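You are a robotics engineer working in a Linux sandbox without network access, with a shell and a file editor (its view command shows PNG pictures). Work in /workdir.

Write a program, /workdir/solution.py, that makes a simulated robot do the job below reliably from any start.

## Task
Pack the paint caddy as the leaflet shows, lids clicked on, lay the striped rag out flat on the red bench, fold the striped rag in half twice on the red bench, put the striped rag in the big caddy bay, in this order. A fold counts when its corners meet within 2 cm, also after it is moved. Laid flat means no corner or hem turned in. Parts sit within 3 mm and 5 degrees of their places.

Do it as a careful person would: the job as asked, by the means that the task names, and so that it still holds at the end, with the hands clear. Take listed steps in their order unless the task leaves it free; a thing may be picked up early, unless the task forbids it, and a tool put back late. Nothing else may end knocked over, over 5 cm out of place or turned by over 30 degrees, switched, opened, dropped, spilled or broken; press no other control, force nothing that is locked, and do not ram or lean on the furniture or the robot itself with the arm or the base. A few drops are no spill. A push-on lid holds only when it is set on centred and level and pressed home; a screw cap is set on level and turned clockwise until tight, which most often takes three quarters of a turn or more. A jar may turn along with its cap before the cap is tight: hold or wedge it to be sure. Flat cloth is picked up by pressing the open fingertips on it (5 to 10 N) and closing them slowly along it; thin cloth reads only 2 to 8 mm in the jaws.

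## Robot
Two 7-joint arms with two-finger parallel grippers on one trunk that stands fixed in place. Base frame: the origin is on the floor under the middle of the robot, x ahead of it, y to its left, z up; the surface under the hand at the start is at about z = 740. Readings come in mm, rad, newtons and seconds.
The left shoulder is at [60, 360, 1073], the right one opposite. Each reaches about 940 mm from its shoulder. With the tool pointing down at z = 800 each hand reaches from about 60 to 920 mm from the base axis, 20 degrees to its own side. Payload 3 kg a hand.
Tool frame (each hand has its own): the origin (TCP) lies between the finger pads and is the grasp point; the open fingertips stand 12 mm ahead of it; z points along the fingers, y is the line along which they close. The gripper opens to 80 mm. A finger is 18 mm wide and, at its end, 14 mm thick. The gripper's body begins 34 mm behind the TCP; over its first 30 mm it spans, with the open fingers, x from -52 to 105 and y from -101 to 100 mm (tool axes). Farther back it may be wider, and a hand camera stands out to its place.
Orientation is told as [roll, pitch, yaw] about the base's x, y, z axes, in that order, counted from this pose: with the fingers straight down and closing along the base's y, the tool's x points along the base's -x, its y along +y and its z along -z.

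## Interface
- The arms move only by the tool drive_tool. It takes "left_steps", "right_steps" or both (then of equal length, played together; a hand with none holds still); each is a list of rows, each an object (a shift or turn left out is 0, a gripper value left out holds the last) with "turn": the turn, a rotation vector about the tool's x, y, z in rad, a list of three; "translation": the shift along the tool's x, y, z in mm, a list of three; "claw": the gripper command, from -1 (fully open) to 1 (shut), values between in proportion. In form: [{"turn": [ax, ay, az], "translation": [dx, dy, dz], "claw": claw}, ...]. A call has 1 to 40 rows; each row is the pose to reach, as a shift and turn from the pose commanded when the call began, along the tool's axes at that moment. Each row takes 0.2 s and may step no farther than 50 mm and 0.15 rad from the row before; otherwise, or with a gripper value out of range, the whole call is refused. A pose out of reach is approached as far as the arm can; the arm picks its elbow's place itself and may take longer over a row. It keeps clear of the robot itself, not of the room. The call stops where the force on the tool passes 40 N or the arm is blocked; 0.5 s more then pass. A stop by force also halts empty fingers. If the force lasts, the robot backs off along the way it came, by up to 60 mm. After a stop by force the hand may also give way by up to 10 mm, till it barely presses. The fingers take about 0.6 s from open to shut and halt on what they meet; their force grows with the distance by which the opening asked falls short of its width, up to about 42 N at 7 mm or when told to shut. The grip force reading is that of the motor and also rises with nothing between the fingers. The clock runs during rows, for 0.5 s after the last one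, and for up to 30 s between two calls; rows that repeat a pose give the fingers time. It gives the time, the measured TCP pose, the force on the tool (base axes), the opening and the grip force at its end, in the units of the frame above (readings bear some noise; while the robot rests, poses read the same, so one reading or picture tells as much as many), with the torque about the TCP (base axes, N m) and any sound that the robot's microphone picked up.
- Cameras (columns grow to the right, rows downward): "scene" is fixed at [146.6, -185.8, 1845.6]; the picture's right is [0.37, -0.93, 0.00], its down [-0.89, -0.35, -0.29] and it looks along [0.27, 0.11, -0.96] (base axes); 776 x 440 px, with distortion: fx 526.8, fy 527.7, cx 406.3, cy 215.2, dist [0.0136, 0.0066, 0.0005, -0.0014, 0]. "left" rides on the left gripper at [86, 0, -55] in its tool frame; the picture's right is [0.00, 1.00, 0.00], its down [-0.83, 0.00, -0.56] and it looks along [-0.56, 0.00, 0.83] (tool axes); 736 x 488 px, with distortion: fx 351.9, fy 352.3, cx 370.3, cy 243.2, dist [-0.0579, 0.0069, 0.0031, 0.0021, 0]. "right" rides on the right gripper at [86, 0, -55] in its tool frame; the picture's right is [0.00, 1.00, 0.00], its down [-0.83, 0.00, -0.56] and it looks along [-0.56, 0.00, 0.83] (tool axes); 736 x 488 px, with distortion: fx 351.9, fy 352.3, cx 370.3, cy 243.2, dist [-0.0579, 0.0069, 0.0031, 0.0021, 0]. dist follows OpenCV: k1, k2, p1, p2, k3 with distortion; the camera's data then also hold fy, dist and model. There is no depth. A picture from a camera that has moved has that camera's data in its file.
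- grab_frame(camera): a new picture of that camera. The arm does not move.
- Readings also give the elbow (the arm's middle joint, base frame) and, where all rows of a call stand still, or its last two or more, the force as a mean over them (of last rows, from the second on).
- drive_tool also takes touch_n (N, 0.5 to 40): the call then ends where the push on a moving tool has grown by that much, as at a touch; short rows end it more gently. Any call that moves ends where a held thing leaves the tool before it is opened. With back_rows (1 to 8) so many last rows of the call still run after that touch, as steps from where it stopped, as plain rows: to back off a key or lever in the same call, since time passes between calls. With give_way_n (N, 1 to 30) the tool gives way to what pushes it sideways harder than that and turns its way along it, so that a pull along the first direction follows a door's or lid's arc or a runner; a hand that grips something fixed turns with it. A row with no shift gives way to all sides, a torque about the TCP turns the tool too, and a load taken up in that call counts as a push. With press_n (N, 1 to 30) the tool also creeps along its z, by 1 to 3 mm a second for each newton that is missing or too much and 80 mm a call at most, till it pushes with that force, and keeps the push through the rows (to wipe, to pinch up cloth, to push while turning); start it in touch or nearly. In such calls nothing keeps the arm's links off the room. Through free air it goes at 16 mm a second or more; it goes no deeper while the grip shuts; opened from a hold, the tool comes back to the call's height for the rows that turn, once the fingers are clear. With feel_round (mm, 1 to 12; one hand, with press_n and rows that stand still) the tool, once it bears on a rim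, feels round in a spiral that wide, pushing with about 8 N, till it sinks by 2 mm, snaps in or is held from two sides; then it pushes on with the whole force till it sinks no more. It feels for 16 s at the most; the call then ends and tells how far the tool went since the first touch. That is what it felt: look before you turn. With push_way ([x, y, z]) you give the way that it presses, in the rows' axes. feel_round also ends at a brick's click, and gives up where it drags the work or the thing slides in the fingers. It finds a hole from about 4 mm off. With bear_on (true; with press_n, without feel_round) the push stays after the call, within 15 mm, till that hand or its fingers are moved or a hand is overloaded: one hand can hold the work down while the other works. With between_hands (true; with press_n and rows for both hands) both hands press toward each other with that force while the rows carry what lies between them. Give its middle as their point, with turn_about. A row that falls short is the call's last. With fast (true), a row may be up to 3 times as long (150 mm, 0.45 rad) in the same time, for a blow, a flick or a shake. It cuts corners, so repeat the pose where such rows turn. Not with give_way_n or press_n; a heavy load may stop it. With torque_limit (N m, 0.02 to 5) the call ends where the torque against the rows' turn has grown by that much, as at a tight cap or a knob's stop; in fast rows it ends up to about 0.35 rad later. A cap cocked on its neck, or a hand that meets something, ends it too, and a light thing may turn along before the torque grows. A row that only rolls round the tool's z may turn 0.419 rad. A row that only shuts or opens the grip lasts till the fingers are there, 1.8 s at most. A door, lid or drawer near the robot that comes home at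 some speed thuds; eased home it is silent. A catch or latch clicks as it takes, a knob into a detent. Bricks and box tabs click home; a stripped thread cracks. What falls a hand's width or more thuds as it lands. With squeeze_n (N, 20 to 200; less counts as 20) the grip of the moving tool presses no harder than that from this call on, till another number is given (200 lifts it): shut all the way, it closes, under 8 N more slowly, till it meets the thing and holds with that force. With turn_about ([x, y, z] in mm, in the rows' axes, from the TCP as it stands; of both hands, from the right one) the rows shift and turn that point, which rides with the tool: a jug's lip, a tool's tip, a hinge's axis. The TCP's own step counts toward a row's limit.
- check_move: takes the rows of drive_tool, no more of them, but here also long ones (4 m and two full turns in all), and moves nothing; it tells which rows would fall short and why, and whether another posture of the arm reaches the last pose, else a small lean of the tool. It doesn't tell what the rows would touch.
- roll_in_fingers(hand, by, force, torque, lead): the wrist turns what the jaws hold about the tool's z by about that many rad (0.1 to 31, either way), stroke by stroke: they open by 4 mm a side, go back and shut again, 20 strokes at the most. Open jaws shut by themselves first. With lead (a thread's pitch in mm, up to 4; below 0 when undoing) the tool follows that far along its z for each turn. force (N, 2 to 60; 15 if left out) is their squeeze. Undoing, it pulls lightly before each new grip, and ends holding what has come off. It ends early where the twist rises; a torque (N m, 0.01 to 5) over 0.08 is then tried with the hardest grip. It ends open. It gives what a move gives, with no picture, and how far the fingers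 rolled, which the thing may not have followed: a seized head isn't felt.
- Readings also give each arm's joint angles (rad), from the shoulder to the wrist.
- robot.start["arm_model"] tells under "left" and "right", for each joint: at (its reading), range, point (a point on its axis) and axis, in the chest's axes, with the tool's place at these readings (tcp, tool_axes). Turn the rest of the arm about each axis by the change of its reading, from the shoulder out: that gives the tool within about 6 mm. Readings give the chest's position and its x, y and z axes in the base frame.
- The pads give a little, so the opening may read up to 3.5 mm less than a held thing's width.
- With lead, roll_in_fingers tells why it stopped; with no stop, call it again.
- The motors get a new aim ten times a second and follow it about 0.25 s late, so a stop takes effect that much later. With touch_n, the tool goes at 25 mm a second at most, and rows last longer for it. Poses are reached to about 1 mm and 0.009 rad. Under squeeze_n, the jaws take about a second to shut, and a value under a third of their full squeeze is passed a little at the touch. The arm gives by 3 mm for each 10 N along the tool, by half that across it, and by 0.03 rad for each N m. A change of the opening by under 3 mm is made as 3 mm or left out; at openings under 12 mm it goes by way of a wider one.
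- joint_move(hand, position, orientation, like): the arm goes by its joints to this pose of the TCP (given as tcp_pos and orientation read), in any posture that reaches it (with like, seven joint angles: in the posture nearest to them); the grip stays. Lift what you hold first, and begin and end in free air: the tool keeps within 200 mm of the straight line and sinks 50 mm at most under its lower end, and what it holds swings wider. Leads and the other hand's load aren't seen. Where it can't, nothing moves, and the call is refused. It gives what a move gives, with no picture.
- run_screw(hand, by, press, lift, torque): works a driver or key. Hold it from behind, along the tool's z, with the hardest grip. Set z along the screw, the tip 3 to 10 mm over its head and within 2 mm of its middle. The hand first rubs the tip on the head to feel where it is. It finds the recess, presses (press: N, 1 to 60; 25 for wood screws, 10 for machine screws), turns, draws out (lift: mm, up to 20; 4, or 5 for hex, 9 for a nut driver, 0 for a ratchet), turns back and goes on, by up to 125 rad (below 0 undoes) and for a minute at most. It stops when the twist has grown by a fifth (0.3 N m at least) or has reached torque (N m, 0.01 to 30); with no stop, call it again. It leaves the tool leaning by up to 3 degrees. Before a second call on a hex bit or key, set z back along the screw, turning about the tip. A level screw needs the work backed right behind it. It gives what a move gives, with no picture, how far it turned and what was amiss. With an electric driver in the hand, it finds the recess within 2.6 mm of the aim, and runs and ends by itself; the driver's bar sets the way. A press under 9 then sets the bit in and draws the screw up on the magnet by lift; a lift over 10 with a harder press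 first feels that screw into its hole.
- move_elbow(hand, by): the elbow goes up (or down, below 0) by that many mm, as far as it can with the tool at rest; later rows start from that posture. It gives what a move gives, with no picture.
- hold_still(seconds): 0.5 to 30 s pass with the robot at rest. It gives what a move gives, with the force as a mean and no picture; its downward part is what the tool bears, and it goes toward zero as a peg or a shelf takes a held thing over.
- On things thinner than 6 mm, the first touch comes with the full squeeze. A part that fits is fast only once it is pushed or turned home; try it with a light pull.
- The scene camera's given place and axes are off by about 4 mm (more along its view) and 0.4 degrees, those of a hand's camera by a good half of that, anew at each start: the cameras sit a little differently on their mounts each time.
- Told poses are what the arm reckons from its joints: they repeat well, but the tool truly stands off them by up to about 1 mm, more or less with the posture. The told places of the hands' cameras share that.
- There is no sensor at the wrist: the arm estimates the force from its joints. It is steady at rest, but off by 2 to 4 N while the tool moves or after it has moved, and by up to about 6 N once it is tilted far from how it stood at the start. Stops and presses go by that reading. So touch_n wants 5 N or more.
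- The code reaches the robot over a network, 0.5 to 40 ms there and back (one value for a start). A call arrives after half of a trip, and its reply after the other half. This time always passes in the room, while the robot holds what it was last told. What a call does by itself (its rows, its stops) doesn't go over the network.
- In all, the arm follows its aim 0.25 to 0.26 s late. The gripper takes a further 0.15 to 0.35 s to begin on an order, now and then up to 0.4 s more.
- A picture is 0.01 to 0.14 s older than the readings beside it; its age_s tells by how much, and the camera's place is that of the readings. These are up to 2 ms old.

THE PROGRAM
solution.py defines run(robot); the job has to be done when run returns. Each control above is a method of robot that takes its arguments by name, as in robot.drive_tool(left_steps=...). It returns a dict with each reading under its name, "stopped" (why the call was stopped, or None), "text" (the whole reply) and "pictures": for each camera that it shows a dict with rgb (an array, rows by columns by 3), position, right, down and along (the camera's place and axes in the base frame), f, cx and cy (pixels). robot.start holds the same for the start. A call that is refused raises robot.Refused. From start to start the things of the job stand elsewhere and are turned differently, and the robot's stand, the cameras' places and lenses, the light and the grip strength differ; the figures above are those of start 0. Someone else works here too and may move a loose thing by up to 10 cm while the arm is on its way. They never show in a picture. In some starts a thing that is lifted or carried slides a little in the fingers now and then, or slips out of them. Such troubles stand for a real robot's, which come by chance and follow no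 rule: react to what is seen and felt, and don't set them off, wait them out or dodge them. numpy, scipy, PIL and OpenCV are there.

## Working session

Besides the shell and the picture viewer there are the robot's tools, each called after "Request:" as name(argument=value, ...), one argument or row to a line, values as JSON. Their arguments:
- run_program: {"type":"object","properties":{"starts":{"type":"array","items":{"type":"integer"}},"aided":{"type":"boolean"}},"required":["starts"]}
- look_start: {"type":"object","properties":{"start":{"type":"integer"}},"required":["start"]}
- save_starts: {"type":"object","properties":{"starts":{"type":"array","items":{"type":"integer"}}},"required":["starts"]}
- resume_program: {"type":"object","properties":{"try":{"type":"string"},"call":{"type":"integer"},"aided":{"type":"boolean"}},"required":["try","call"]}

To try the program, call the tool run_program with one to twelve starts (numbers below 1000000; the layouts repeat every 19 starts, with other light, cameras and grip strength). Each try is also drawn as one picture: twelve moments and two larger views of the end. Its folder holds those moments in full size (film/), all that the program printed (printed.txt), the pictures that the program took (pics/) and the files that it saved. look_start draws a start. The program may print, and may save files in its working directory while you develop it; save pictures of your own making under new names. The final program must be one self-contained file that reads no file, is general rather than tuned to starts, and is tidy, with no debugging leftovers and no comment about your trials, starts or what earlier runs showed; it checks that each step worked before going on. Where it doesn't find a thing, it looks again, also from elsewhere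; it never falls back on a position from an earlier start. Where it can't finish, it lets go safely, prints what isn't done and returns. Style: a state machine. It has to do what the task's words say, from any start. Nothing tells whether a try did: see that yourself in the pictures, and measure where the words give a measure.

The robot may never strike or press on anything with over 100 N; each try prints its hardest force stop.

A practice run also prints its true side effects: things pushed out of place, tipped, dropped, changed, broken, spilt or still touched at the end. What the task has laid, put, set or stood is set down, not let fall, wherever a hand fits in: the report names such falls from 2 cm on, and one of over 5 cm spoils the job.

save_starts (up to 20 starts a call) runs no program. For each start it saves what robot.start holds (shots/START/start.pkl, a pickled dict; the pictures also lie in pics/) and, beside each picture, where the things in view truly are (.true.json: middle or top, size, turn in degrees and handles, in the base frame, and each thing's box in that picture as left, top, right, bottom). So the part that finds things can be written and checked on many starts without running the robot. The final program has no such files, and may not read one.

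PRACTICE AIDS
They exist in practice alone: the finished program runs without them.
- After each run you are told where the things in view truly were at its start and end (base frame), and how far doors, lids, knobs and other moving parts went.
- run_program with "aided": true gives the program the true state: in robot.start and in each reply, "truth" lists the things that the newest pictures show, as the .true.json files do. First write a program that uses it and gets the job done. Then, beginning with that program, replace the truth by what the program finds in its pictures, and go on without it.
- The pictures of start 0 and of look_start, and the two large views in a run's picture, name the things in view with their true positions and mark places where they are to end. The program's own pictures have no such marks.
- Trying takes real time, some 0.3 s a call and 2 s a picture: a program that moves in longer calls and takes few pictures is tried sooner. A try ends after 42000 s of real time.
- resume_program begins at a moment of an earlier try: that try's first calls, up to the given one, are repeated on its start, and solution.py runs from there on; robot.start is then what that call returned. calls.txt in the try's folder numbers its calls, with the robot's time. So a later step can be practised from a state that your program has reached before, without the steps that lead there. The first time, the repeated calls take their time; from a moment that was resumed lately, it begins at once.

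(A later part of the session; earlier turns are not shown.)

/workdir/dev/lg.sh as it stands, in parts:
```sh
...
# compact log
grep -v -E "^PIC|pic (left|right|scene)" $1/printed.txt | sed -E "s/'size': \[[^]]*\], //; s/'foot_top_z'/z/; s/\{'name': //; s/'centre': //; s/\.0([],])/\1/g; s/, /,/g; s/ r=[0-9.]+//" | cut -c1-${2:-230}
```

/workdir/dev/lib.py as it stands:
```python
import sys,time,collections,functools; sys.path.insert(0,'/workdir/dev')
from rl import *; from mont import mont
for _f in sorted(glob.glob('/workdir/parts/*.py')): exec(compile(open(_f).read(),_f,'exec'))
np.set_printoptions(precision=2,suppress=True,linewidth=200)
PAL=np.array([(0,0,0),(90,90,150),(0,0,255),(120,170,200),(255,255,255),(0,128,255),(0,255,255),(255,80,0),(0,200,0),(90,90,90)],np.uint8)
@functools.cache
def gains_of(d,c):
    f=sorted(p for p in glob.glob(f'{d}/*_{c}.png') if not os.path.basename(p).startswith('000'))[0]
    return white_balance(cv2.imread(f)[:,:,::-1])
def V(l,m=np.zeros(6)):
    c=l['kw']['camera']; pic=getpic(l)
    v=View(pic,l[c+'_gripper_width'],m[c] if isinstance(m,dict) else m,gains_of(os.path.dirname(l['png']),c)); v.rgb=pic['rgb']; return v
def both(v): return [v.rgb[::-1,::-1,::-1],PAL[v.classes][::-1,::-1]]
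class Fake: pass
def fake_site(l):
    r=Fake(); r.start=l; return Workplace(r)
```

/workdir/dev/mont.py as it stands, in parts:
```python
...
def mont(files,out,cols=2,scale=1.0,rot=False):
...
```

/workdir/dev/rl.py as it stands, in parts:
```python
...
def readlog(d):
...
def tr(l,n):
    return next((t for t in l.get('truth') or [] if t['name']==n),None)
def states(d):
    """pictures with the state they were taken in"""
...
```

View /workdir/view/m.png

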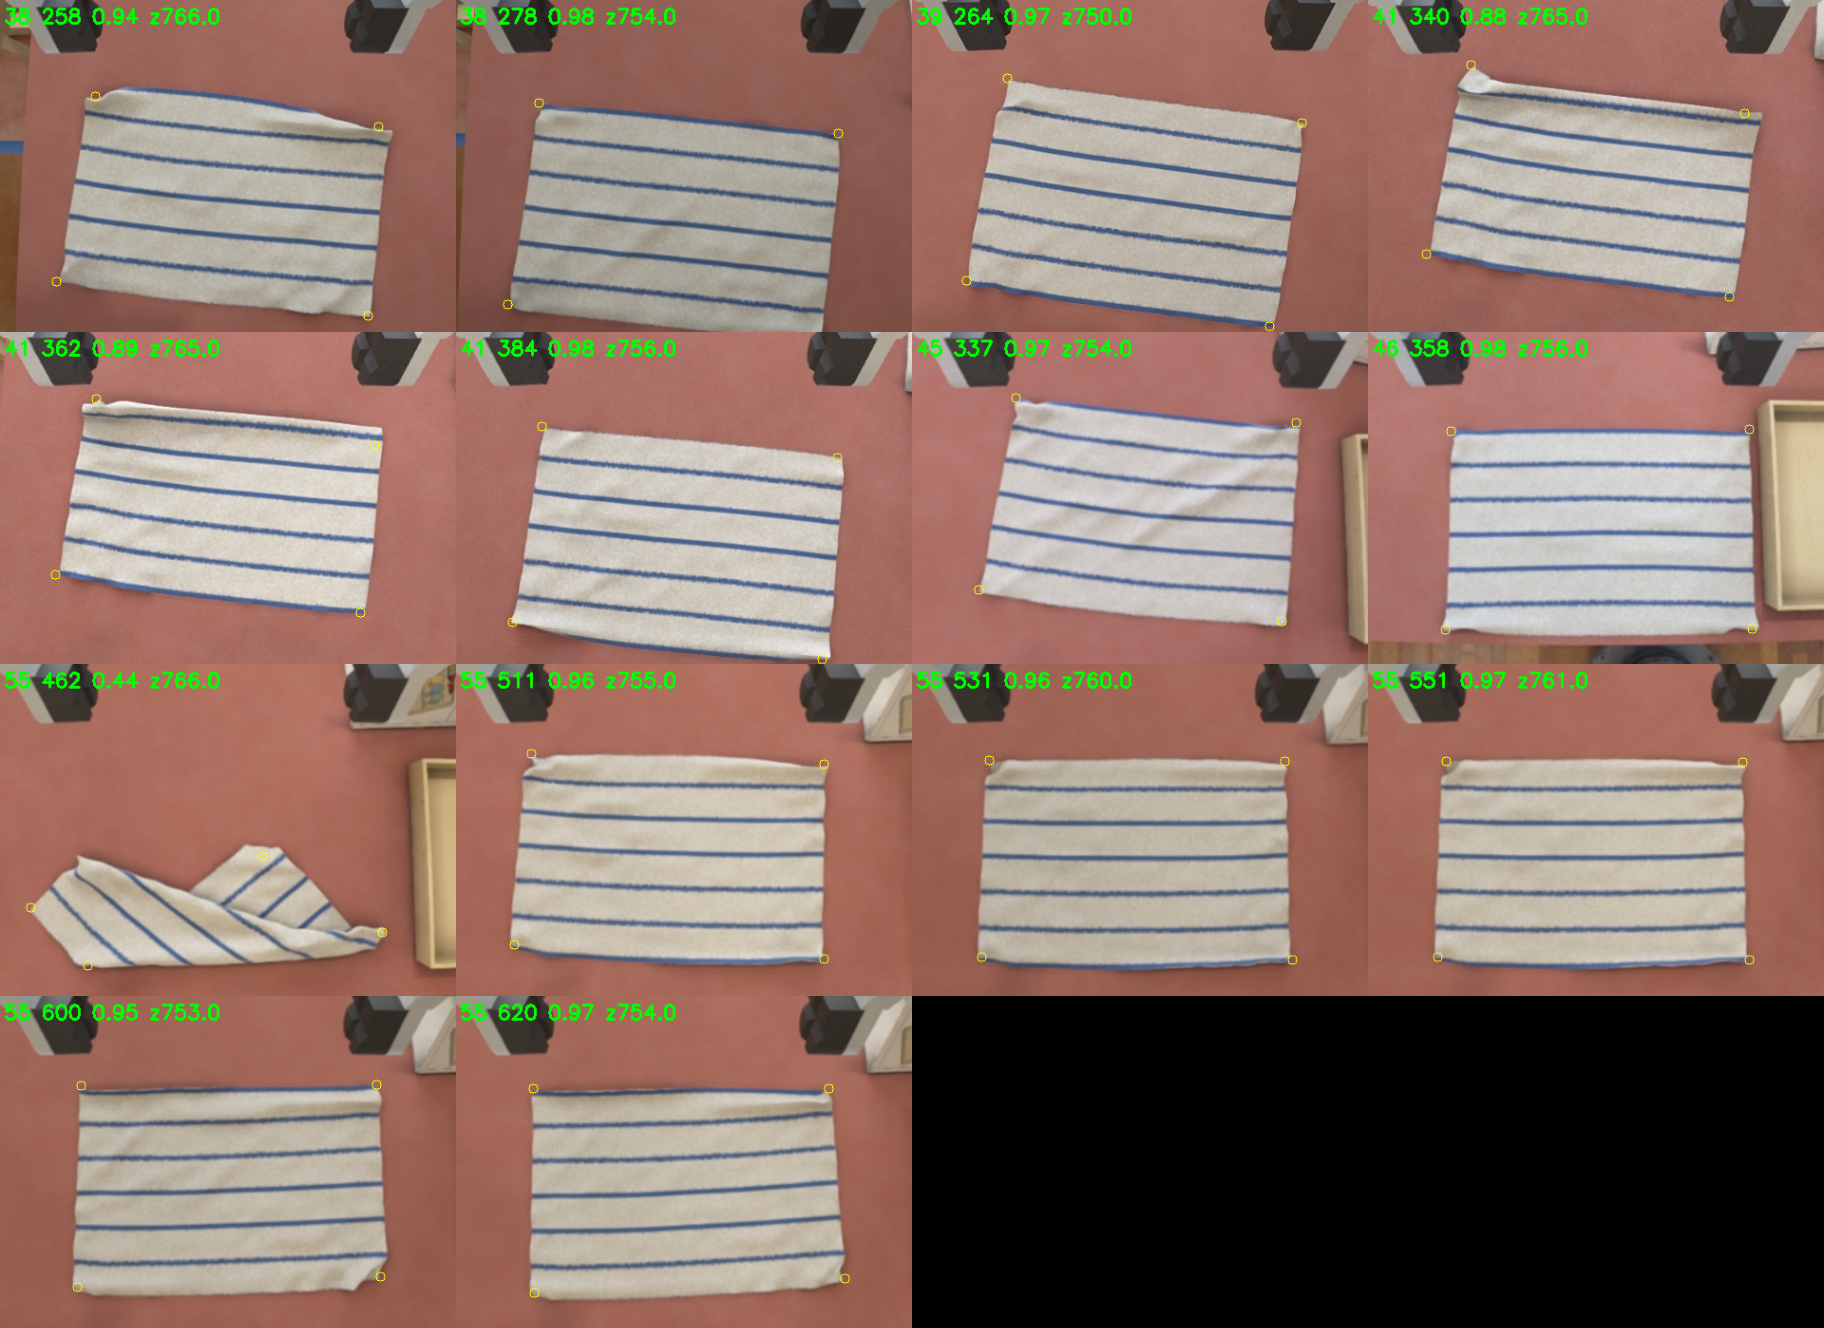

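```bash
cd /workdir
cat > solution.py <<'E'
import time
def run(robot):
    print("begin", time.strftime("%H:%M:%S"))
    robot.hold_still(seconds=10)
    print("end", time.strftime("%H:%M:%S"))
E
head -5 runs/023_start39/calls.txt; grep -n -E "^ *(26[2-6]|28[0-4])\b" runs/023_start39/calls.txt | cut -c1-120; head -3 runs/022_start9/calls.txt; tail -2 runs/022_start9/calls.txt; tail -2 runs/021_start9/calls.txt
```

```text
1 3.0 s drive_tool
2 3.0 s grab_frame
3 3.1 s grab_frame
4 5.6 s drive_tool
5 5.7 s grab_frame
262:262 371.5 s drive_tool
263:263 375.1 s drive_tool
264:264 375.1 s grab_frame
265:265 378.8 s drive_tool
266:266 383.6 s drive_tool
280:280 409.7 s drive_tool
281:281 413.3 s drive_tool
282:282 413.3 s grab_frame
283:283 415.2 s drive_tool
284:284 416.4 s drive_tool
1 2.3 s drive_tool
2 2.3 s grab_frame
3 2.4 s grab_frame
345 462.7 s drive_tool
346 462.7 s grab_frame
334 460.4 s drive_tool
335 460.4 s grab_frame
```

Request:
resume_program(
  try="023_start39",
  call=12,
)

```text
start 39: the program ran to its end; ended at 29 s after 1 calls; force stops 0; side effects: none; picture: runs/024_start39/film.png
truly, at the start (base frame, mm): green sample pot middle [632.0, 400.0, 771.0], turned -92.0 degrees; blue sample pot middle [524.0, 255.0, 771.0], turned -157.0 degrees; yellow sample pot middle [427.0, 444.0, 771.0], turned 98.0 degrees; orange sample pot middle [537.0, 433.0, 771.0], turned 160.0 degrees; sash brush middle [528.0, -28.0, 748.0], turned -82.0 degrees; green pot lid middle [312.0, 297.0, 747.0], turned -93.0 degrees; blue pot lid middle [353.0, 16.0, 747.0], turned 166.0 degrees; yellow pot lid middle [422.0, 313.0, 747.0], turned 36.0 degrees; orange pot lid middle [395.0, 158.0, 747.0], turned 141.0 degrees; striped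 rag middle [640.0, 79.0, 759.0], its own corners [[523.0, 75.0, 741.0], [598.0, 146.0, 741.0], [760.0, 135.0, 741.0], [674.0, -33.0, 741.0]], 25% lying open; red bench top [620.0, -25.0, 740.0], turned -90.0 degrees; big caddy bay top [465.0, -231.0, 746.0], turned -90.0 degrees; paint caddy middle [465.0, -300.0, 758.0], turned -90.0 degrees; leaflet middle [794.0, -333.0, 873.0], turned -100.0 degrees
truly, at the end (base frame, mm): green sample pot middle [632.0, 400.0, 771.0], turned -92.0 degrees; blue sample pot middle [524.0, 255.0, 771.0], turned -157.0 degrees; yellow sample pot middle [427.0, 444.0, 771.0], turned 98.0 degrees; orange sample pot middle [537.0, 433.0, 771.0], turned 160.0 degrees; sash brush middle [528.0, -28.0, 748.0], turned -82.0 degrees; green pot lid middle [312.0, 297.0, 747.0], turned -93.0 degrees; blue pot lid middle [353.0, 16.0, 747.0], turned 166.0 degrees; yellow pot lid middle [422.0, 313.0, 747.0], turned 36.0 degrees; orange pot lid middle [395.0, 158.0, 747.0], turned 141.0 degrees; striped rag middle [640.0, 79.0, 759.0], its own corners [[523.0, 75.0, 741.0], [598.0, 146.0, 741.0], [760.0, 135.0, 741.0], [674.0, -33.0, 741.0]], 25% lying open; red bench top [620.0, -25.0, 740.0], turned -90.0 degrees; big caddy bay top [465.0, -231.0, 746.0], turned -90.0 degrees; paint caddy middle [465.0, -300.0, 758.0], turned -90.0 degrees; leaflet middle [794.0, -333.0, 873.0], turned -100.0 degrees
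begin 21:56:47
end 21:57:06
```

Request:
resume_program(
  try="023_start46",
  call=12,
)

```text
start 46: the program ran to its end; ended at 27 s after 1 calls; force stops 0; side effects: none; picture: runs/025_start46/film.png
truly, at the start (base frame, mm): green sample pot middle [544.0, 562.0, 771.0], turned 48.0 degrees; blue sample pot middle [455.0, 542.0, 771.0], turned -68.0 degrees; yellow sample pot middle [769.0, 431.0, 771.0], turned -11.0 degrees; orange sample pot middle [783.0, 342.0, 771.0], turned 138.0 degrees; sash brush middle [666.0, 72.0, 748.0], turned 72.0 degrees; green pot lid middle [476.0, 427.0, 747.0], turned -121.0 degrees; blue pot lid middle [467.0, 184.0, 747.0], turned -8.0 degrees; yellow pot lid middle [574.0, 430.0, 747.0], turned -164.0 degrees; orange pot lid middle [565.0, 198.0, 747.0], turned -96.0 degrees; striped rag middle [731.0, 196.0, 756.0], its own corners [[611.0, 206.0, 741.0], [692.0, 259.0, 742.0], [886.0, 237.0, 741.0], [778.0, 119.0, 777.0]], 23% lying open; red bench top [770.0, 75.0, 740.0], turned -90.0 degrees; big caddy bay top [615.0, -131.0, 746.0], turned -90.0 degrees; paint caddy middle [615.0, -200.0, 758.0], turned -90.0 degrees
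truly, at the end (base frame, mm): green sample pot middle [544.0, 562.0, 771.0], turned 48.0 degrees; blue sample pot middle [455.0, 542.0, 771.0], turned -68.0 degrees; yellow sample pot middle [769.0, 431.0, 771.0], turned -11.0 degrees; orange sample pot middle [783.0, 342.0, 771.0], turned 138.0 degrees; sash brush middle [666.0, 72.0, 748.0], turned 72.0 degrees; green pot lid middle [476.0, 427.0, 747.0], turned -121.0 degrees; blue pot lid middle [467.0, 184.0, 747.0], turned -8.0 degrees; yellow pot lid middle [574.0, 430.0, 747.0], turned -164.0 degrees; orange pot lid middle [565.0, 198.0, 747.0], turned -96.0 degrees; striped rag middle [731.0, 196.0, 756.0], its own corners [[611.0, 206.0, 741.0], [692.0, 259.0, 742.0], [886.0, 237.0, 741.0], [778.0, 119.0, 777.0]], 23% lying open; red bench top [770.0, 75.0, 740.0], turned -90.0 degrees; big caddy bay top [615.0, -131.0, 746.0], turned -90.0 degrees; paint caddy middle [615.0, -200.0, 758.0], turned -90.0 degrees; leaflet middle [953.0, -162.0, 873.0], turned -85.0 degrees
begin 21:58:29
end 21:58:44
```

```bash
cd /workdir; f(){ grep -v "pic " | sed -E "s/ r=[0-9.]+//; s/, /,/g" | cut -c1-200; }; grep -m1 -B16 -A22 "SETBACK" runs/023_start54/printed.txt | f; echo; grep -B3 "fell short" runs/023_start38/printed.txt | cut -c1-420; grep -m1 -B3 -A2 "stops so far" runs/023_start40/printed.txt | cut -c1-330
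```

```text
  #76 t=79.9 R1 [539.8,-480.9,822.9] o[0.0,-0.003,0.044] F[2.2,-0.3,-0.5] w51.8  
  #77 t=80.9 R3 [540.4,-481.0,822.3] o[0.0,-0.003,0.044] F[1.9,-0.7,1.0] w51.8 {'touch_n': 8} ["stopped in row 1 (right hand): the force on the tool changed by as much as was asked; the commanded pose
  #78 t=81.6 R1 [533.4,-480.9,829.0] o[-0.005,-0.009,0.044] F[1.8,-0.4,-1.5] w51.8  
  #80 t=83.8 R8 [579.8,-334.1,1070.5] o[-0.005,-0.009,0.044] F[1.4,-0.3,-1.8] w51.8  
  #82 t=86.1 R8 [533.9,-479.7,829.8] o[-0.003,-0.005,0.028] F[0.5,0.2,0.6] w51.8  
  #84 t=88.3 R8 [582.7,-331.8,1070.5] o[-0.004,-0.009,0.03] F[0.9,-1.4,0.3] w51.8  
  #86 t=90.8 R8 [534.0,-479.8,829.6] o[-0.005,-0.011,0.028] F[0.9,-0.9,-0.4] w51.8  
  #88 t=91.6 R1 [533.4,-478.7,822.8] o[-0.004,-0.011,0.028] F[1.4,-1.3,-0.2] w51.8  
  #89 t=92.3 R1 [535.0,-479.7,822.3] o[-0.005,-0.011,0.028] F[0.5,-1.5,3.1] w51.8  
  #90 t=93.3 R3 [535.2,-479.7,822.3] o[-0.004,-0.011,0.028] F[0.9,-1.3,1.0] w51.8 {'touch_n': 8} ["stopped in row 1 (right hand): the force on the tool changed by as much as was asked; the commanded p
SETBACK SEAT_POT: the blue pot does not go into its hole
== RECOVER ('pot','blue')
  #91 t=94.2 R2 [534.3,-479.6,846.4] o[-0.004,-0.009,0.028] F[2.3,-0.6,-1.0] w51.8  
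== SET_DOWN ('pot','blue')
  #92 t=96.4 R7 [491.5,-664.5,801.3] o[0.0,-0.007,-0.003] F[0.3,0.5,-1.5] w51.8  
  #94 t=98.7 R13 [491.3,-664.6,786.3] o[0.0,-0.009,-0.003] F[0.1,0.6,-0.3] w51.8 {'touch_n': 6} ["stopped in row 9 (right hand): the force on the tool changed by as much as was asked; the commanded po
SETBACK SET_DOWN: the blue pot did not come to rest on the bench
== RECOVER ('pot','blue')
  #95 t=99.7 R2 [491.5,-664.7,811.2] o[0.0,-0.007,-0.003] F[1.0,0.6,-1.5] w51.8  
== SET_DOWN ('pot','blue')
  #96 t=104.0 R18 [459.5,15.3,800.8] o[-0.003,-0.009,0.002] F[0.9,-0.1,-0.7] w51.8  
  #98 t=106.3 R13 [459.7,14.9,786.1] o[-0.002,-0.009,0.002] F[1.9,0.8,-0.7] w51.8 {'touch_n': 6} ["stopped in row 9 (right hand): the force on the tool changed by as much as was asked; the commanded p
SETBACK SET_DOWN: the blue pot did not come to rest on the bench
== RECOVER ('pot','blue')
  #99 t=107.3 R2 [459.2,14.5,811.1] o[-0.003,-0.007,0.002] F[0.5,1.3,-1.3] w51.8  
== SET_DOWN ('pot','blue')
  #100 t=111.5 R18 [547.1,-661.3,803.0] o[-0.002,-0.002,-0.002] F[1.3,-1.2,-1.5] w51.8  
  #102 t=113.9 R14 [548.7,-661.4,786.2] o[-0.002,-0.005,-0.002] F[0.6,-2.7,-0.8] w51.8 {'touch_n': 6} ["stopped in row 9 (right hand): the force on the tool changed by as much as was asked; the comman
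SETBACK SET_DOWN: the blue pot did not come to rest on the bench
== RECOVER ('pot','blue')

  #188 pic right
== READ_RAG 
  #189 t=252.8 r=20.0 L22 [275.3, -240.7, 1052.4] o[-0.004, -0.004, -0.497] F[-1.7, -2.1, -1.1] w80.0 R22 [560.5, -399.6, 1068.5] o[0.449, 0.355, 0.0] F[-2.4, 1.8, 1.6] w79.6  ['left hand out of reach, approached as far as the arm can: row 22 (row 22: the arm would meet the other arm; short by 19.0 mm and 0.017 rad)']
SETBACK READ_RAG: a hand fell short of its aim
  #175 pic right
  #176 t=218.9 r=24.6 L12 [364.4, 119.2, 777.7] o[0.002, -0.002, -0.003] F[0.6, -1.4, -0.9] w56.8  
  #177 pic left
  #178 t=221.4 r=17.6 L13 [363.7, 120.1, 755.1] o[0.004, 0.0, -0.005] F[-0.3, -1.2, -1.2] w56.8 {'touch_n': 6} ['stops so far: 1, the hardest at 40 N', 'stopped in row 10 (left hand): the force on the tool passed its limit at 40 N (the readings are from after the stop); the commanded pose is now the measured one']
  #179 t=222.4 r=4.0 L1 [363.7, 120.1, 755.0] o[0.004, 0.0, -0.005] F[0.6, -2.2, -2.6] w76.8  ['stops so far: 1, the hardest at 40 N']
  #180 t=223.3 r=3.0 L2 [363.6, 119.6, 782.3] o[0.004, 0.0, -0.005] F[-1.9, 0.2, -2.0] w76.8  ['stops so far: 1, the hardest at 40 N']
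```

```bash
cd /workdir; sed -n '/def set_down/,/def fit_lid/p' parts/40_pack.py; sed -n '/def recover/,$p' parts/40_pack.py; grep -n -A4 "^def pair" dev/50_rag_tandem.py.txt
```

```text
    def set_down(self):
        """Put the held thing on the bench, where it can be gripped as its place in the caddy needs."""
        site, arms, hand = self.site, self.arms, self.hand
        for place, axes in self.resting_poses():
            self.tried.append((hand, place, axes))
            aim = self.load.carried(place, axes)
            site.go(hand, place + 22 * UP, axes, self.load)
            self.see_load(site.look(hand))
            place, axes = tool_for(self.load, aim.middle, bearing(axes[:, 1]) - math.pi / 2, aim.axes[:, 2])
            if norm(turn_between(axes, arms.aim[hand][1])) > 0.03:
                arms.move(hand, place + 15 * UP, axes)
            touched = arms.move(hand, at(arms.aim[hand][0], place[2] - 12), speed=15, touch_n=6)
            if touched and arms.place(hand)[2] < place[2] + 5:
                self.tried.pop()
                site.things[self.name] = aim
                self.release(aim.outline()[:, 2].max() + 15 + TIP - arms.place(hand)[2])
                return State.PICK
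            raise Setback(f"the {title(self.name)} did not come to rest on the bench")
        raise Setback(f"there is no room to set the {title(self.name)} down")

    # -- putting things in their places

    def bring_over(self, rise, offset=(0, 0)):
        """Hold the thing this high over its place, as a close picture shows both; gives the pose that seats it."""
        site, arms = self.site, self.arms

        def seat():
            goal = site.goal(self.name)
            skew = bearing(FINGERS_DOWN @ self.load.axes[:, 0]) if self.name[0] == "brush" else 0.0
            return tool_for(self.load, goal.middle + goal.axes @ at(offset, 0), site.caddy[2] - skew)

        unmoved = False
        for _ in range(4):
            place, axes = seat()
            if norm((place - arms.aim["right"][0])[:2]) > 8:
                site.go("right", place + UP * rise, axes, self.load)
            else:
                arms.travel({"right": [(at(arms.aim["right"][0], place[2] + rise), axes), (place + UP * rise, axes)]})
            view = site.look("right")
            if site.confirm_caddy(view, self.see_load(view)) or unmoved:
                return seat()
            unmoved = self.find_caddy_again() < 2.5
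        raise Setback("the caddy is not where it had been seen")

    def find_caddy_again(self):
        """Rise over the big bay to see the whole caddy; tells how far it has moved."""
        site, before = self.site, self.site.caddy
        place = at(placed(before, (-20, 70)), BENCH_Z + 330)
        place[0] = np.clip(place[0] + 40, 450, 640)
        self.arms.travel({"right": self.arms.route("right", place, self.arms.aim["right"][1], BENCH_Z + 170)})
        view = site.look("right")
        if self.load:
            view.hide(self.load.carried(*self.arms.pose("right")).outline())
        for name in site.packed:
            view.hide(site.goal(name).outline())
        pose, score = find_pattern([view], CADDY_PATTERN, CADDY_TOP, before, 160)
        if score < 0.3:
            raise Setback("the caddy is not to be seen")
        pose = fit_edges(view, pose, CADDY_EDGES)[0]
        moved = norm((pose - before) * (1, 1, 150))
        if moved > 2.5:
            site.caddy = pose
        return moved

    def lower(self, place, axes, start, touch):
        """Line up over a pose and go down till something is felt; tells how far above the pose that was."""
        arms = self.arms
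        for height in (start + 2, start):
            here, aim = arms.place("right"), arms.aim["right"][0]
            if height > start or norm((place - here)[:2]) > 0.7:
                arms.move("right", at(aim + place - here, place[2] + height), axes)
        arms.move("right", at(arms.aim["right"][0], place[2] - 8), touch_n=touch)
        self.check_grip()
        return arms.place("right")[2] - place[2]

    def seat_pot(self):
        for attempt, offset in enumerate(SPIRAL):
            if attempt == 2:
                self.find_caddy_again()
            place, axes = self.bring_over(44, offset)
            if self.lower(place, axes, 35, 8) < 6:
                self.release(60)
                if not self.is_in_place(self.site.look("right"), self.name):
                    self.doubtful.add(self.name)
                    raise Setback(f"the {title(self.name)} does not show in its hole")
                return self.packed()
        raise Setback(f"the {title(self.name)} does not go into its hole")

    def fit_lid(self):
    def recover(self):
        """After a setback: put down what is still held, else rise clear and look at everything anew."""
        if self.holding():
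            self.arms.move(self.hand, self.arms.aim[self.hand][0] + 25 * UP)
            return State.SET_DOWN
        if self.load is not None:
            self.doubtful.add(self.name)
            self.load = None
        self.site.retreat()
        return State.SURVEY
18:def pair(gap, lean=0.0, roll=0.0):
19-    """Both hands back to back on a frame's y axis, closing along its x."""
20-    return {hand: (np.array([0, SIDE[hand] * gap / 2, 0]),
21-                   turned([0, roll, 0]) @ attitude(-SIDE[hand] * math.pi / 2, -lean)) for hand in HANDS}
22-
```

```bash
cd /workdir; sed -n '1,/def set_down/p' parts/40_pack.py
```

```text
# ---------------------------------------------------------------- packing the caddy

PARTS = [(kind, paint) for kind in SIZES for paint in PAINTS] + [("brush", None)]
GRIP_POINT = {"pot": np.array([0, 0, 16.0]), "lid": np.array([0, 0, 6.5]), "brush": np.array([-22, 0, 7.5])}
GRIP_WIDTH = {"pot": 52.0, "lid": 58.0, "brush": 16.0}
OPEN_WIDTH = {"pot": JAW, "lid": JAW, "brush": 44.0}
LEANS = (0.0, 0.1, -0.1, 0.2, -0.2, 0.3, -0.3, 0.4, -0.4, 0.5)
SPIRAL = [(0, 0), (0, 0), (1.8, 0), (-1.8, 0), (0, 1.8), (0, -1.8), (3.5, 0), (-3.5, 0)]


def title(name):
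    return " ".join(word for word in name[::-1] if word)


def tool_for(load, middle, yaw, axis=UP):
    """The tool's pose that brings a held thing's middle to a place, and its axis to a direction."""
    axes = attitude(yaw)
    now = axes @ load.axes[:, 2]
    axes = turned(unit(np.cross(now, axis)) * math.acos(np.clip(now @ axis, -1, 1))) @ axes
    return middle - axes @ load.middle, axes


def on_its_side(kind, paint, middle, yaw):
    return Thing(kind, paint, middle, turned(UP * yaw) @ turned([0, math.pi / 2, 0]))


class Packer:
    """The states that put pots, lids and brush into the caddy, in the leaflet's order."""

    def __init__(self, site):
        self.site, self.arms = site, site.arms
        self.name = self.hand = self.load = None
        self.surveys = 0
        self.doubtful = set()
        self.tried = []

    # -- finding things

    def spot(self, views, name, middle, reach):
        """A thing that stands as it should, near this place in some pictures."""
        kind, paint = name
        if kind == "brush":
            z = self.site.ground(middle) if reach < 200 else BENCH_Z
            pose, score = find_pattern(views, BRUSH_PATTERN, z + 14, middle, reach)
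            return Thing(kind, paint, at(pose, z + 8), turned(UP * pose[2])) if score > 0.45 else None
        best, top, z = None, 0.5 if kind == "pot" else 0.62, BENCH_Z + 0.7 * SIZES[kind][1]
        for view, xy in [(view, xy) for view in views for xy in paint_spots(view, paint, z, middle, reach)]:
            if not self.site.on_bench(xy, -10) or best and norm(best.middle[:2] - xy) < 25:
                continue
            fits, ground = {}, self.site.ground(xy)
            for shape, (_, height) in SIZES.items():
                guess = view.onto(view.project(at(xy, z)), ground + 0.7 * height)[0]
                guess = Thing(shape, paint, at(guess, ground + height / 2))
                whole = [v for v in views if v is view or (v.classes_at(guess.outline()) != HIDDEN).mean() > 0.9]
                likeness = Likeness(whole, guess, 66, 2.0)
                thing, score = likeness.fit(guess, shifts(8, *LEVEL), 4)
                fits[shape] = score / len(whole), likeness.quality(thing), thing
            score, quality, thing = fits[kind]
            if score >= max(fit[0] for fit in fits.values()) and quality > top:
                best, top = thing, quality
        return best

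    def hide_packed(self, view):
        for name in self.site.packed:
            view.hide(self.site.goal(name).outline())
        for x, _ in HOLES.values():
            view.hide(placed(self.site.caddy, [at(xy, CADDY_TOP) for xy in patch(x - 25, x + 25, -48, -26, 2, 2)]))
        return view

    def survey(self):
        site = self.site
        views = site.overview(self.surveys) + site.overview(self.surveys + 1)
        self.surveys += 2
        if not site.find_furniture(views):
            raise Setback("the bench, the caddy or the leaflet is not to be seen")
        wanted = [name for name in PARTS if name not in site.packed]
        site.things = {name: thing for name in wanted if (thing := self.spot(views, name, site.bench, 700))}
        self.doubtful |= set(wanted) - set(site.things)
        site.map_bench(views)
        if "right" not in site.mounts:
            site.calibrate_camera("right")
        return State.CHOOSE

    def choose(self):
        site = self.site
        left = [name for name in PARTS if name not in site.packed]
        if not left:
            return State.CHECK_CADDY
        step = [name for name in left if name[0] == left[0][0]]

        def order(name):
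            if name in self.doubtful:
                return -1.0
            if 0.0 not in self.leans_at_goal(name):
                return 0.0
            return norm(site.things[name].middle - SHOULDER["right"])

        self.name = min(step, key=order)
        return State.SEARCH if self.name in self.doubtful else State.PICK

    def search(self):
        """Find a thing that was dropped or lost from sight, however it lies."""
        site, (kind, paint) = self.site, self.name
        views = [self.hide_packed(view) for view in site.overview(self.surveys)]
        self.surveys += 1
        others = [thing for name, thing in site.things.items() if name != self.name and name not in self.doubtful]
        seeds = []
        for view in views:
            for thing in others:
                view.hide(thing.outline())
            if kind == "brush":
                pose, score = find_pattern([view], BRUSH_PATTERN, BENCH_Z + 28, site.bench, 700)
                seeds.append((score, pose[:2]))
                continue
            for xy in paint_spots(view, paint, BENCH_Z + 28, site.bench, 700):
                disc = Grid(xy, 32, 2.0).level(BENCH_Z + 28)
                if site.on_bench(xy, -5):
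                    seeds.append((np.mean(view.classes_at(disc) == PAINTS[paint]), xy))
        for _, xy in sorted(seeds, key=lambda seed: -seed[0])[:2]:
            hand = min(HANDS, key=lambda h: abs(stretch(h, at(xy, BENCH_Z)) - 380))
            outward = bearing(xy - SHOULDER[hand][:2])
            views = [self.hide_packed(site.look_at(hand, at(xy, BENCH_Z + 28), 290, attitude(outward, pitch, roll)))
                     for pitch, roll in ((0.75, 0.5), (0.75, -0.5), (0.05, 0.0))]
            for view in views:
                for thing in others:
                    view.hide(thing.outline())
            thing = self.brush_as_it_lies(views, xy) if kind == "brush" else self.round_as_it_lies(views, xy)
            if thing:
                site.things[self.name] = thing
                self.doubtful.discard(self.name)
                goal = site.goal(self.name)
                if kind == "brush" and self.in_slot(thing):
                    return State.TRIM_BRUSH
                if kind == "pot" and norm(thing.middle - goal.middle) < 4 and thing.tilt < 0.1:
                    return self.packed()
                return State.PICK
        raise Setback(f"the {title(self.name)} is not to be seen")

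    def round_as_it_lies(self, views, xy):
        kind, paint = self.name
        (radius, height), ground = SIZES[kind], self.site.ground(xy)
        standing = Thing(kind, paint, at(xy, ground + height / 2))
        guesses = [standing] + [on_its_side(kind, paint, at(xy, ground + radius), k * math.pi / 4) for k in range(8)]
        if kind == "pot":
            guesses.append(standing.moved(np.zeros(3), [math.pi, 0, 0]))
        likeness = Likeness(views, standing, 85, 2.5)
        thing, _ = max((likeness.fit(guess, shifts(12, *np.eye(3)) + turns(0.3, *np.eye(3)), 3) for guess in guesses),
                       key=lambda fit: fit[1])
        likeness = Likeness(views, thing, 56, 1.2)
        thing, _ = likeness.fit(thing, shifts(3, *np.eye(3)) + turns(0.08, *np.eye(3)), 3)
        if likeness.quality(thing) < 0.55:
            return None
        axis = thing.axes[:, 2] * (-1 if kind == "lid" and thing.axes[2, 2] < 0 else 1)
        tilt = math.acos(np.clip(axis[2], -1, 1))
        resting = round(tilt / (math.pi / 2)) * math.pi / 2
        tilt = resting if abs(tilt - resting) < 0.15 else tilt
        return Thing(kind, paint, thing.middle, turned(UP * bearing(axis)) @ turned([0, tilt, 0]))

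    @staticmethod
    def brush_as_it_lies(views, xy):
        def score(change):
            trial = thing.moved(change[:3], change[3:])
            return sum(weight * table[view.classes_at(trial.middle + np.column_stack(
                [points, np.full(len(points), 6.0)]) @ trial.axes.T)].mean()
                       for view in views for points, table, weight in BRUSH_PATTERN)

        (pose, _), z = max(((find_pattern(views, BRUSH_PATTERN, z + 6, xy, 60), z)
                            for z in BENCH_Z + np.arange(8, 90, 12)), key=lambda found: found[0][1])
        thing = Thing("brush", None, at(pose, z), turned(UP * pose[2]))
        change, top = climb(score, np.zeros(6), shifts(6, *np.eye(3)) + turns(0.12, UP, thing.axes[:, 1]), 4)
        whole = len(views) * sum(weight for _, _, weight in BRUSH_PATTERN)
        return thing.moved(change[:3], change[3:]) if top > 0.45 * whole else None

    def in_slot(self, brush):
        goal = self.site.goal(brush.name)
        off = (brush.middle - goal.middle) @ goal.axes
        return abs(off[1]) < 9 and abs(off[2]) < 6 and brush.axes[:, 0] @ goal.axes[:, 0] > 0.985

    # -- planning grips

    def leans_at_goal(self, name):
        """The leans of the right hand with which it can put a thing in its place."""
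        goal = self.site.goal(name)
        place = goal.middle + goal.axes @ GRIP_POINT[name[0]]
        leans = [lean for lean in LEANS if all(
            in_reach("right", place + UP * rise, attitude(self.site.caddy[2], lean)) for rise in (0, 40, 90))]
        return [lean for lean in leans if abs(lean - leans[0]) < 0.11]

    def best_grip(self, hand, thing, leans, spare=0.0):
        """The clearest pose in which a hand can take a thing, leaning by one of these angles."""
        points = self.site.obstacles(thing.name)
        points = np.vstack([points[np.linalg.norm((points - thing.middle)[:, :2], axis=1) < 260], np.zeros(3)])
        opening, best, top = OPEN_WIDTH[thing.kind], None, -np.inf
        spins = (0.0,) if thing.kind == "brush" else np.arange(32) * math.pi / 16
        for lean in leans:
            for spin in spins:
                axes = thing.axes @ attitude(spin, lean)
                place = thing.middle + thing.axes @ (GRIP_POINT[thing.kind] * (abs(lean) < 1))
                rise = self.site.ground(thing.middle) + 2 - lowest_of_hand(place, axes, opening)
                if thing.middle[2] > self.site.ground(thing.middle) and rise > 0:
                    place = place + UP * rise
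                if axes[2, 2] > -0.45 or rise > 9 and thing.middle[2] > self.site.ground(thing.middle):
                    continue
                if not (in_reach(hand, place, axes, spare) and in_reach(hand, place + 90 * UP, axes)):
                    continue
                room = clearance(place, axes, opening, points)
                merit = min(room, 12) - 30 * abs(lean) - 3 * abs(angles(hand, place, axes)[0][0])
                merit -= 8 * sum(h == hand and norm(p - place) < 25 and norm(turn_between(a, axes)) < 0.4
                                 for h, p, a in self.tried)
                if merit > top and (room > 0 or thing.tilt < 0.7 or abs(lean) > 1):
                    best, top = (place, axes), merit
        return best

    def plan(self, thing):
        """Which hand takes a thing and how, and whether it can go straight to its place from there."""
        failures = sum(hand == "right" and norm(place - thing.middle) < 45 for hand, place, _ in self.tried)
        nearer = sorted(HANDS, key=lambda hand: stretch(hand, thing.middle))
        if thing.tilt < 0.7 and thing.middle[1] < 260 and (failures < 2 or nearer[0] == "right"):
            grip = self.best_grip("right", thing, self.leans_at_goal(thing.name), 15)
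            if grip:
                return "right", grip, True
        reverse = Thing(thing.kind, thing.paint, thing.middle - 44 * thing.axes[:, 0], thing.axes @ turned(UP * math.pi))
        ways = [(thing, LEANS), (thing, (-0.55, -0.65)), (thing, (-1.57, -1.3, -1.1, -2.1, -2.5, -2.6))]
        for shape, leans in [(thing, LEANS), (reverse, LEANS)] if thing.kind == "brush" else ways:
            for hand in nearer:
                grip = self.best_grip(hand, shape, leans)
                if grip and (grip[1][2, 2] < -0.9 or self.arms.allows(hand, self.site.way(hand, *grip))):
                    return hand, grip, False
        raise Setback(f"the {title(thing.name)} is out of reach")

    # -- taking and carrying

    def pick(self):
        site, arms, name = self.site, self.arms, self.name
        kind = name[0]
        for _ in range(5):
            thing = site.things[name]
            hand, (place, axes), direct = self.plan(thing)
            rise = thing.outline()[:, 2].max() + 16 + TIP - place[2] + (45 if kind == "brush" else 0)
            self.tried.append((hand, place, axes))
            site.go(hand, place + UP * rise, axes, opening=OPEN_WIDTH[kind])
            seen = self.see_again(hand, thing)
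            if seen is None:
                self.tried.pop()
                self.look_around(hand, thing)
                continue
            site.things[name] = seen
            turn = seen.axes @ thing.axes.T
            place, axes = seen.middle + turn @ (place - thing.middle), turn @ axes
            arms.move(hand, at(place, seen.outline()[:, 2].max() + 4 + TIP), axes)
            if arms.move(hand, place, touch_n=9) and arms.place(hand)[2] > place[2] + 4:
                raise Setback(f"the fingers met something on their way to the {title(name)}")
            if not self.between_fingers(hand, seen):
                self.look_around(hand, seen)
                continue
            arms.jaws([hand], [GRIP_WIDTH[kind] + 4, max(GRIP_WIDTH[kind] - 10, 0)])
            self.hand, self.load = hand, seen.held(*arms.pose(hand))
            self.load.middle[1] -= (self.load.middle + self.load.axes @ GRIP_POINT[kind])[1]
            self.check_grip()
            self.tried.pop()
            del site.things[name]
            return {"pot": State.SEAT_POT, "lid": State.FIT_LID, "brush": State.LAY_BRUSH}[kind] if direct else State.SET_DOWN
        raise Setback(f"the {title(name)} was not where it had been seen")

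    def see_again(self, hand, thing):
        """The thing as a close picture shows it, if it still lies about where it did."""
        view = self.site.look(hand)
        if thing.kind == "brush":
            z, yaw = thing.middle[2], bearing(thing.axes[:, 0])
            pose, score = match_pattern([view], BRUSH_PATTERN, z + 6, thing.middle, 12,
                                        yaw + np.radians(np.arange(-5, 5.1, 0.5)), 1.0)
            if thing.tilt > 0.06:
                return thing if score > 0.2 else None
            pose, _, agreement = fit_edges(view, pose, BRUSH_EDGES + [0, 0, z, 0, 0])
            seen = Thing("brush", None, at(pose, z), turned(UP * pose[2]))
            return seen if score > 0.45 and agreement > 0.6 and norm(seen.middle - thing.middle) < 11 else None
        likeness = Likeness([view], thing, 62, 1.6)
        seen, _ = likeness.fit(thing, shifts(4, *LEVEL), 2)
        seen, agreement = seen.snapped(view, shifts(1, *LEVEL))
        sure = likeness.quality(seen) > 0.45 and agreement > 0.35
        return seen if sure and norm(seen.middle - thing.middle) < 14 else None

    def between_fingers(self, hand, thing):
        view = self.site.look(hand)
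        if thing.kind == "brush":
            handle = thing.middle + np.outer(np.linspace(-70, -10, 12), thing.axes[:, 0]) + 5 * UP
            ferrule = view.classes_at(thing.middle + np.outer([29, 32, 35], thing.axes[:, 0]) + 7 * UP)
            return (view.classes_at(handle) == RED).mean() > 0.4 or (ferrule == WHITE).any() or fit_edges(
                view, np.array([*thing.middle[:2], bearing(thing.axes[:, 0])]),
                BRUSH_EDGES + [0, 0, thing.middle[2], 0, 0])[1][1] > 10
        seen, agreement = thing.snapped(view, shifts(1, *LEVEL))
        return agreement > 0.3 and norm(seen.middle - thing.middle) < 4.5

    def look_around(self, hand, thing):
        """Rise and look for a thing that is no longer where it was."""
        outward = bearing(thing.middle - SHOULDER[hand])
        view = self.site.look_at(hand, thing.middle + at(40 * heading(outward), 0), 370, attitude(outward, 0.2))
        seen = self.spot([self.hide_packed(view)], thing.name, thing.middle, 150)
        if seen is None:
            raise Setback(f"the {title(thing.name)} is no longer where it was")
        self.site.things[thing.name] = seen

    def holding(self):
        return self.load is not None and -5 < self.arms.width(self.hand) - GRIP_WIDTH[self.load.kind] < 5

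    def check_grip(self):
        if not self.holding():
            raise Setback(f"the {title(self.name)} is not in the fingers")

    def see_load(self, view):
        """Note from a picture how a pot or lid sits in the fingers; it may have slid."""
        self.check_grip()
        place, axes = self.arms.pose(self.hand)
        thing = self.load.carried(place, axes)
        if thing.kind == "brush":
            return thing
        freedoms = shifts(1, *axes.T) + turns(0.02, axes[:, 1])
        seen, agreement = thing.snapped(view, freedoms)
        if agreement < 0.7:
            steps = shifts(4, axes[:, 0], axes[:, 2], view.axes[2]) + turns(0.1, axes[:, 1])
            rough, _ = Likeness([view], thing, 62, 1.5).fit(thing, steps, 3)
            guesses = [rough] + [thing.moved(*np.split(sign * 1.5 * step, 2)) for step in steps for sign in (-1, 1)]
            seen, agreement = max([(seen, agreement)] + [guess.snapped(view, freedoms) for guess in guesses],
                                  key=lambda fit: fit[1])
        level, level_agreement = thing.snapped(view, shifts(1, *LEVEL))
        if level_agreement > agreement - 0.08:
            seen, agreement = level, level_agreement
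        if agreement > 0.45:
            self.load = seen.held(place, axes)
        return self.load.carried(place, axes)

    def release(self, rise):
        place = self.arms.aim[self.hand][0]
        self.arms.jaws([self.hand], [min(self.arms.width(self.hand) + (8 if self.name[0] == "brush" else 20), JAW)])
        self.load = None
        self.arms.move(self.hand, place + UP * rise)

    def resting_poses(self):
        """Free places on the bench, the best first, where the held thing can be put for its next grip."""
        site, hand, load = self.site, self.hand, self.load
        grid, kind = site.grid, load.kind
        free = site.bare.copy()
        if hand == "left":
            seen = site.look("right").classes_at(grid.level(BENCH_Z))
            in_sight = ndimage.distance_transform_edt(ndimage.binary_closing(np.isin(seen, BARE))) * grid.cell
        else:
            in_sight = np.zeros(free.shape)
        for thing in site.things.values():
            free[tuple(np.round((thing.outline()[:, :2] - grid.origin) / grid.cell).astype(int).T)] = False
        room = ndimage.distance_transform_edt(free & (site.beside_caddy(grid.xy) > 6)) * grid.cell
        spans = {h: stretch(h, grid.level(BENCH_Z + 20)) for h in HANDS}
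        merit = np.minimum(room, 140 if kind == "brush" else 77) + 0.4 * np.minimum(in_sight, 40) - 0.05 * abs(spans["right"] - 450)
        for _, place, _ in self.tried:
            merit -= 30 * (np.linalg.norm(grid.xy - place[:2], axis=2) < 50)
        merit[(room < 42) | (spans[hand] > WRIST_FAR + 30) | (site.beside_leaflet(grid.xy) < 110)] = -np.inf
        upright = load.axes[2, 2] < -0.7
        while merit.max() > -np.inf:
            xy = grid.xy[np.unravel_index(merit.argmax(), merit.shape)]
            merit[np.linalg.norm(grid.xy - xy, axis=2) < 25] = -np.inf
            for yaw in (0.0, -0.6, 0.6, -1.2, 1.2, -1.8, 1.8, -2.4, 2.4, 3.1):
                if upright:
                    height = BRUSH_THICK if kind == "brush" else SIZES[kind][1]
                    place, axes = tool_for(load, at(xy, BENCH_Z + height / 2), yaw)
                else:
                    axis = unit(at(attitude(yaw) @ load.axes[:, 2], 0))
                    place, axes = tool_for(load, at(xy, BENCH_Z + SIZES[kind][0]), yaw, axis)
                thing = load.carried(place, axes)
                if not (in_reach(hand, place, axes, 10) and in_reach(hand, place + 90 * UP, axes)
                        and grid.read(room, thing.outline()).min() > 10
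                        and clearance(place, axes, OPEN_WIDTH[kind], site.obstacles()) > 6):
                    continue
                if upright:
                    if xy[1] < 250 and self.best_grip("right", thing, self.leans_at_goal(thing.name), 25):
                        yield place, axes
                    if kind != "brush":
                        break
                elif any(stretch(h, thing.middle) < 520 and thing.axes[:2, 2] @ unit(xy - SHOULDER[h][:2]) > 0.85
                         and self.best_grip(h, thing, (-0.55,), 25) for h in HANDS):
                    yield place, axes

    def set_down(self):
```

```bash
cd /workdir/dev; cat > t_a.py <<'E'
from lib import *
L=readlog('/workdir/runs/023_start54'); ims=[]
st={l['n']:s for s,l in states('/workdir/runs/023_start54')}
for l in L:
    if 14<=l['n']<=98 and l['call']=='grab_frame':
        t=tr(l,'blue sample pot')
        if l['n']<45 or l['n']>90: print(l['n'],st[l['n']],l['right_tcp_pos'],l['right_orientation'],t['centre'],tr(l,'paint caddy')['centre'],{k:v for k,v in t.items() if k not in('name','centre','box')})
        if l['right_gripper_width']<60: ims.append(cv2.imread(l['png'])[::-1,::-1])
mont([ims[0],ims[1],ims[-1]],'/workdir/view/m.png',3,0.8)
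E
python3 t_a.py | cut -c1-230
```

```text
14 PICK ('pot', 'blue') [485.1, 113.7, 830.1] [-0.002, 0.0, 0.003] [487.0, 106.0, 771.0] [565.0, -400.0, 758.0] {'size': [52.0, 52.0, 62.0], 'yaw': -89.0, 'tilt': 0, 'foot_top_z': [740.0, 802.0]}
17 PICK ('pot', 'blue') [487.2, 104.6, 787.2] [-0.002, 0.002, 0.003] [487.0, 106.0, 771.0] [565.0, -400.0, 758.0] {'size': [52.0, 52.0, 62.0], 'yaw': -89.0, 'tilt': 0, 'foot_top_z': [740.0, 802.0]}
20 SEAT_POT ('pot', 'blue') [533.2, -472.8, 837.2] [0.002, 0.002, 0.03] [534.0, -473.0, 821.0] [565.0, -400.0, 758.0] {'size': [52.0, 52.0, 62.0], 'yaw': -87.0, 'tilt': 0, 'foot_top_z': [790.0, 852.0]}
24 SEAT_POT ('pot', 'blue') [537.0, -472.6, 829.4] [-0.003, -0.004, 0.029] [538.0, -472.0, 813.0] [565.0, -400.0, 758.0] {'size': [52.0, 52.0, 62.0], 'yaw': -87.0, 'tilt': 1, 'foot_top_z': [782.0, 845.0]}
26 SEAT_POT ('pot', 'blue') [581.7, -326.8, 1070.2] [0.0, -0.012, 0.03] [583.0, -327.0, 1054.0] [565.0, -400.0, 758.0] {'size': [52.0, 52.0, 62.0], 'yaw': -87.0, 'tilt': 2, 'foot_top_z': [1023.0, 1086.0]}
28 SEAT_POT ('pot', 'blue') [538.9, -479.8, 829.9] [-0.002, -0.014, 0.028] [540.0, -479.0, 814.0] [565.0, -400.0, 758.0] {'size': [52.0, 52.0, 62.0], 'yaw': -87.0, 'tilt': 2, 'foot_top_z': [782.0, 846.0]}
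30 SEAT_POT ('pot', 'blue') [584.4, -333.4, 1070.4] [0.0, -0.012, 0.028] [585.0, -333.0, 1054.0] [565.0, -400.0, 758.0] {'size': [52.0, 52.0, 62.0], 'yaw': -87.0, 'tilt': 2, 'foot_top_z': [1023.0, 1086.0]}
32 SEAT_POT ('pot', 'blue') [539.3, -479.4, 829.4] [-0.002, -0.014, 0.028] [540.0, -479.0, 813.0] [565.0, -400.0, 758.0] {'size': [52.0, 52.0, 62.0], 'yaw': -87.0, 'tilt': 2, 'foot_top_z': [782.0, 845.0]}
36 SEAT_POT ('pot', 'blue') [585.2, -335.2, 1070.9] [0.002, -0.007, 0.028] [586.0, -335.0, 1055.0] [565.0, -400.0, 758.0] {'size': [52.0, 52.0, 62.0], 'yaw': -87.0, 'tilt': 1, 'foot_top_z': [1023.0, 1086.0]}
38 SEAT_POT ('pot', 'blue') [540.5, -480.7, 830.1] [0.004, -0.007, 0.028] [541.0, -481.0, 814.0] [565.0, -400.0, 758.0] {'size': [52.0, 52.0, 62.0], 'yaw': -87.0, 'tilt': 1, 'foot_top_z': [783.0, 846.0]}
40 SEAT_POT ('pot', 'blue') [585.3, -335.3, 1071.1] [0.005, -0.005, 0.026] [586.0, -335.0, 1055.0] [565.0, -400.0, 758.0] {'size': [52.0, 52.0, 62.0], 'yaw': -87.0, 'tilt': 1, 'foot_top_z': [1024.0, 1086.0]}
42 SEAT_POT ('pot', 'blue') [540.6, -479.9, 829.7] [0.004, -0.007, 0.026] [541.0, -480.0, 814.0] [565.0, -400.0, 758.0] {'size': [52.0, 52.0, 62.0], 'yaw': -87.0, 'tilt': 1, 'foot_top_z': [782.0, 845.0]}
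93 SET_DOWN ('pot', 'blue') [491.5, -664.5, 801.3] [0.0, -0.007, -0.003] [492.0, -664.0, 786.0] [565.0, -400.0, 758.0] {'size': [52.0, 52.0, 62.0], 'yaw': -88.0, 'tilt': 0, 'foot_top_z': [755.0, 817.0]}
97 SET_DOWN ('pot', 'blue') [459.5, 15.3, 800.8] [-0.003, -0.009, 0.002] [460.0, 15.0, 786.0] [565.0, -400.0, 758.0] {'size': [52.0, 52.0, 62.0], 'yaw': -88.0, 'tilt': 0, 'foot_top_z': [755.0, 817.0]}
```

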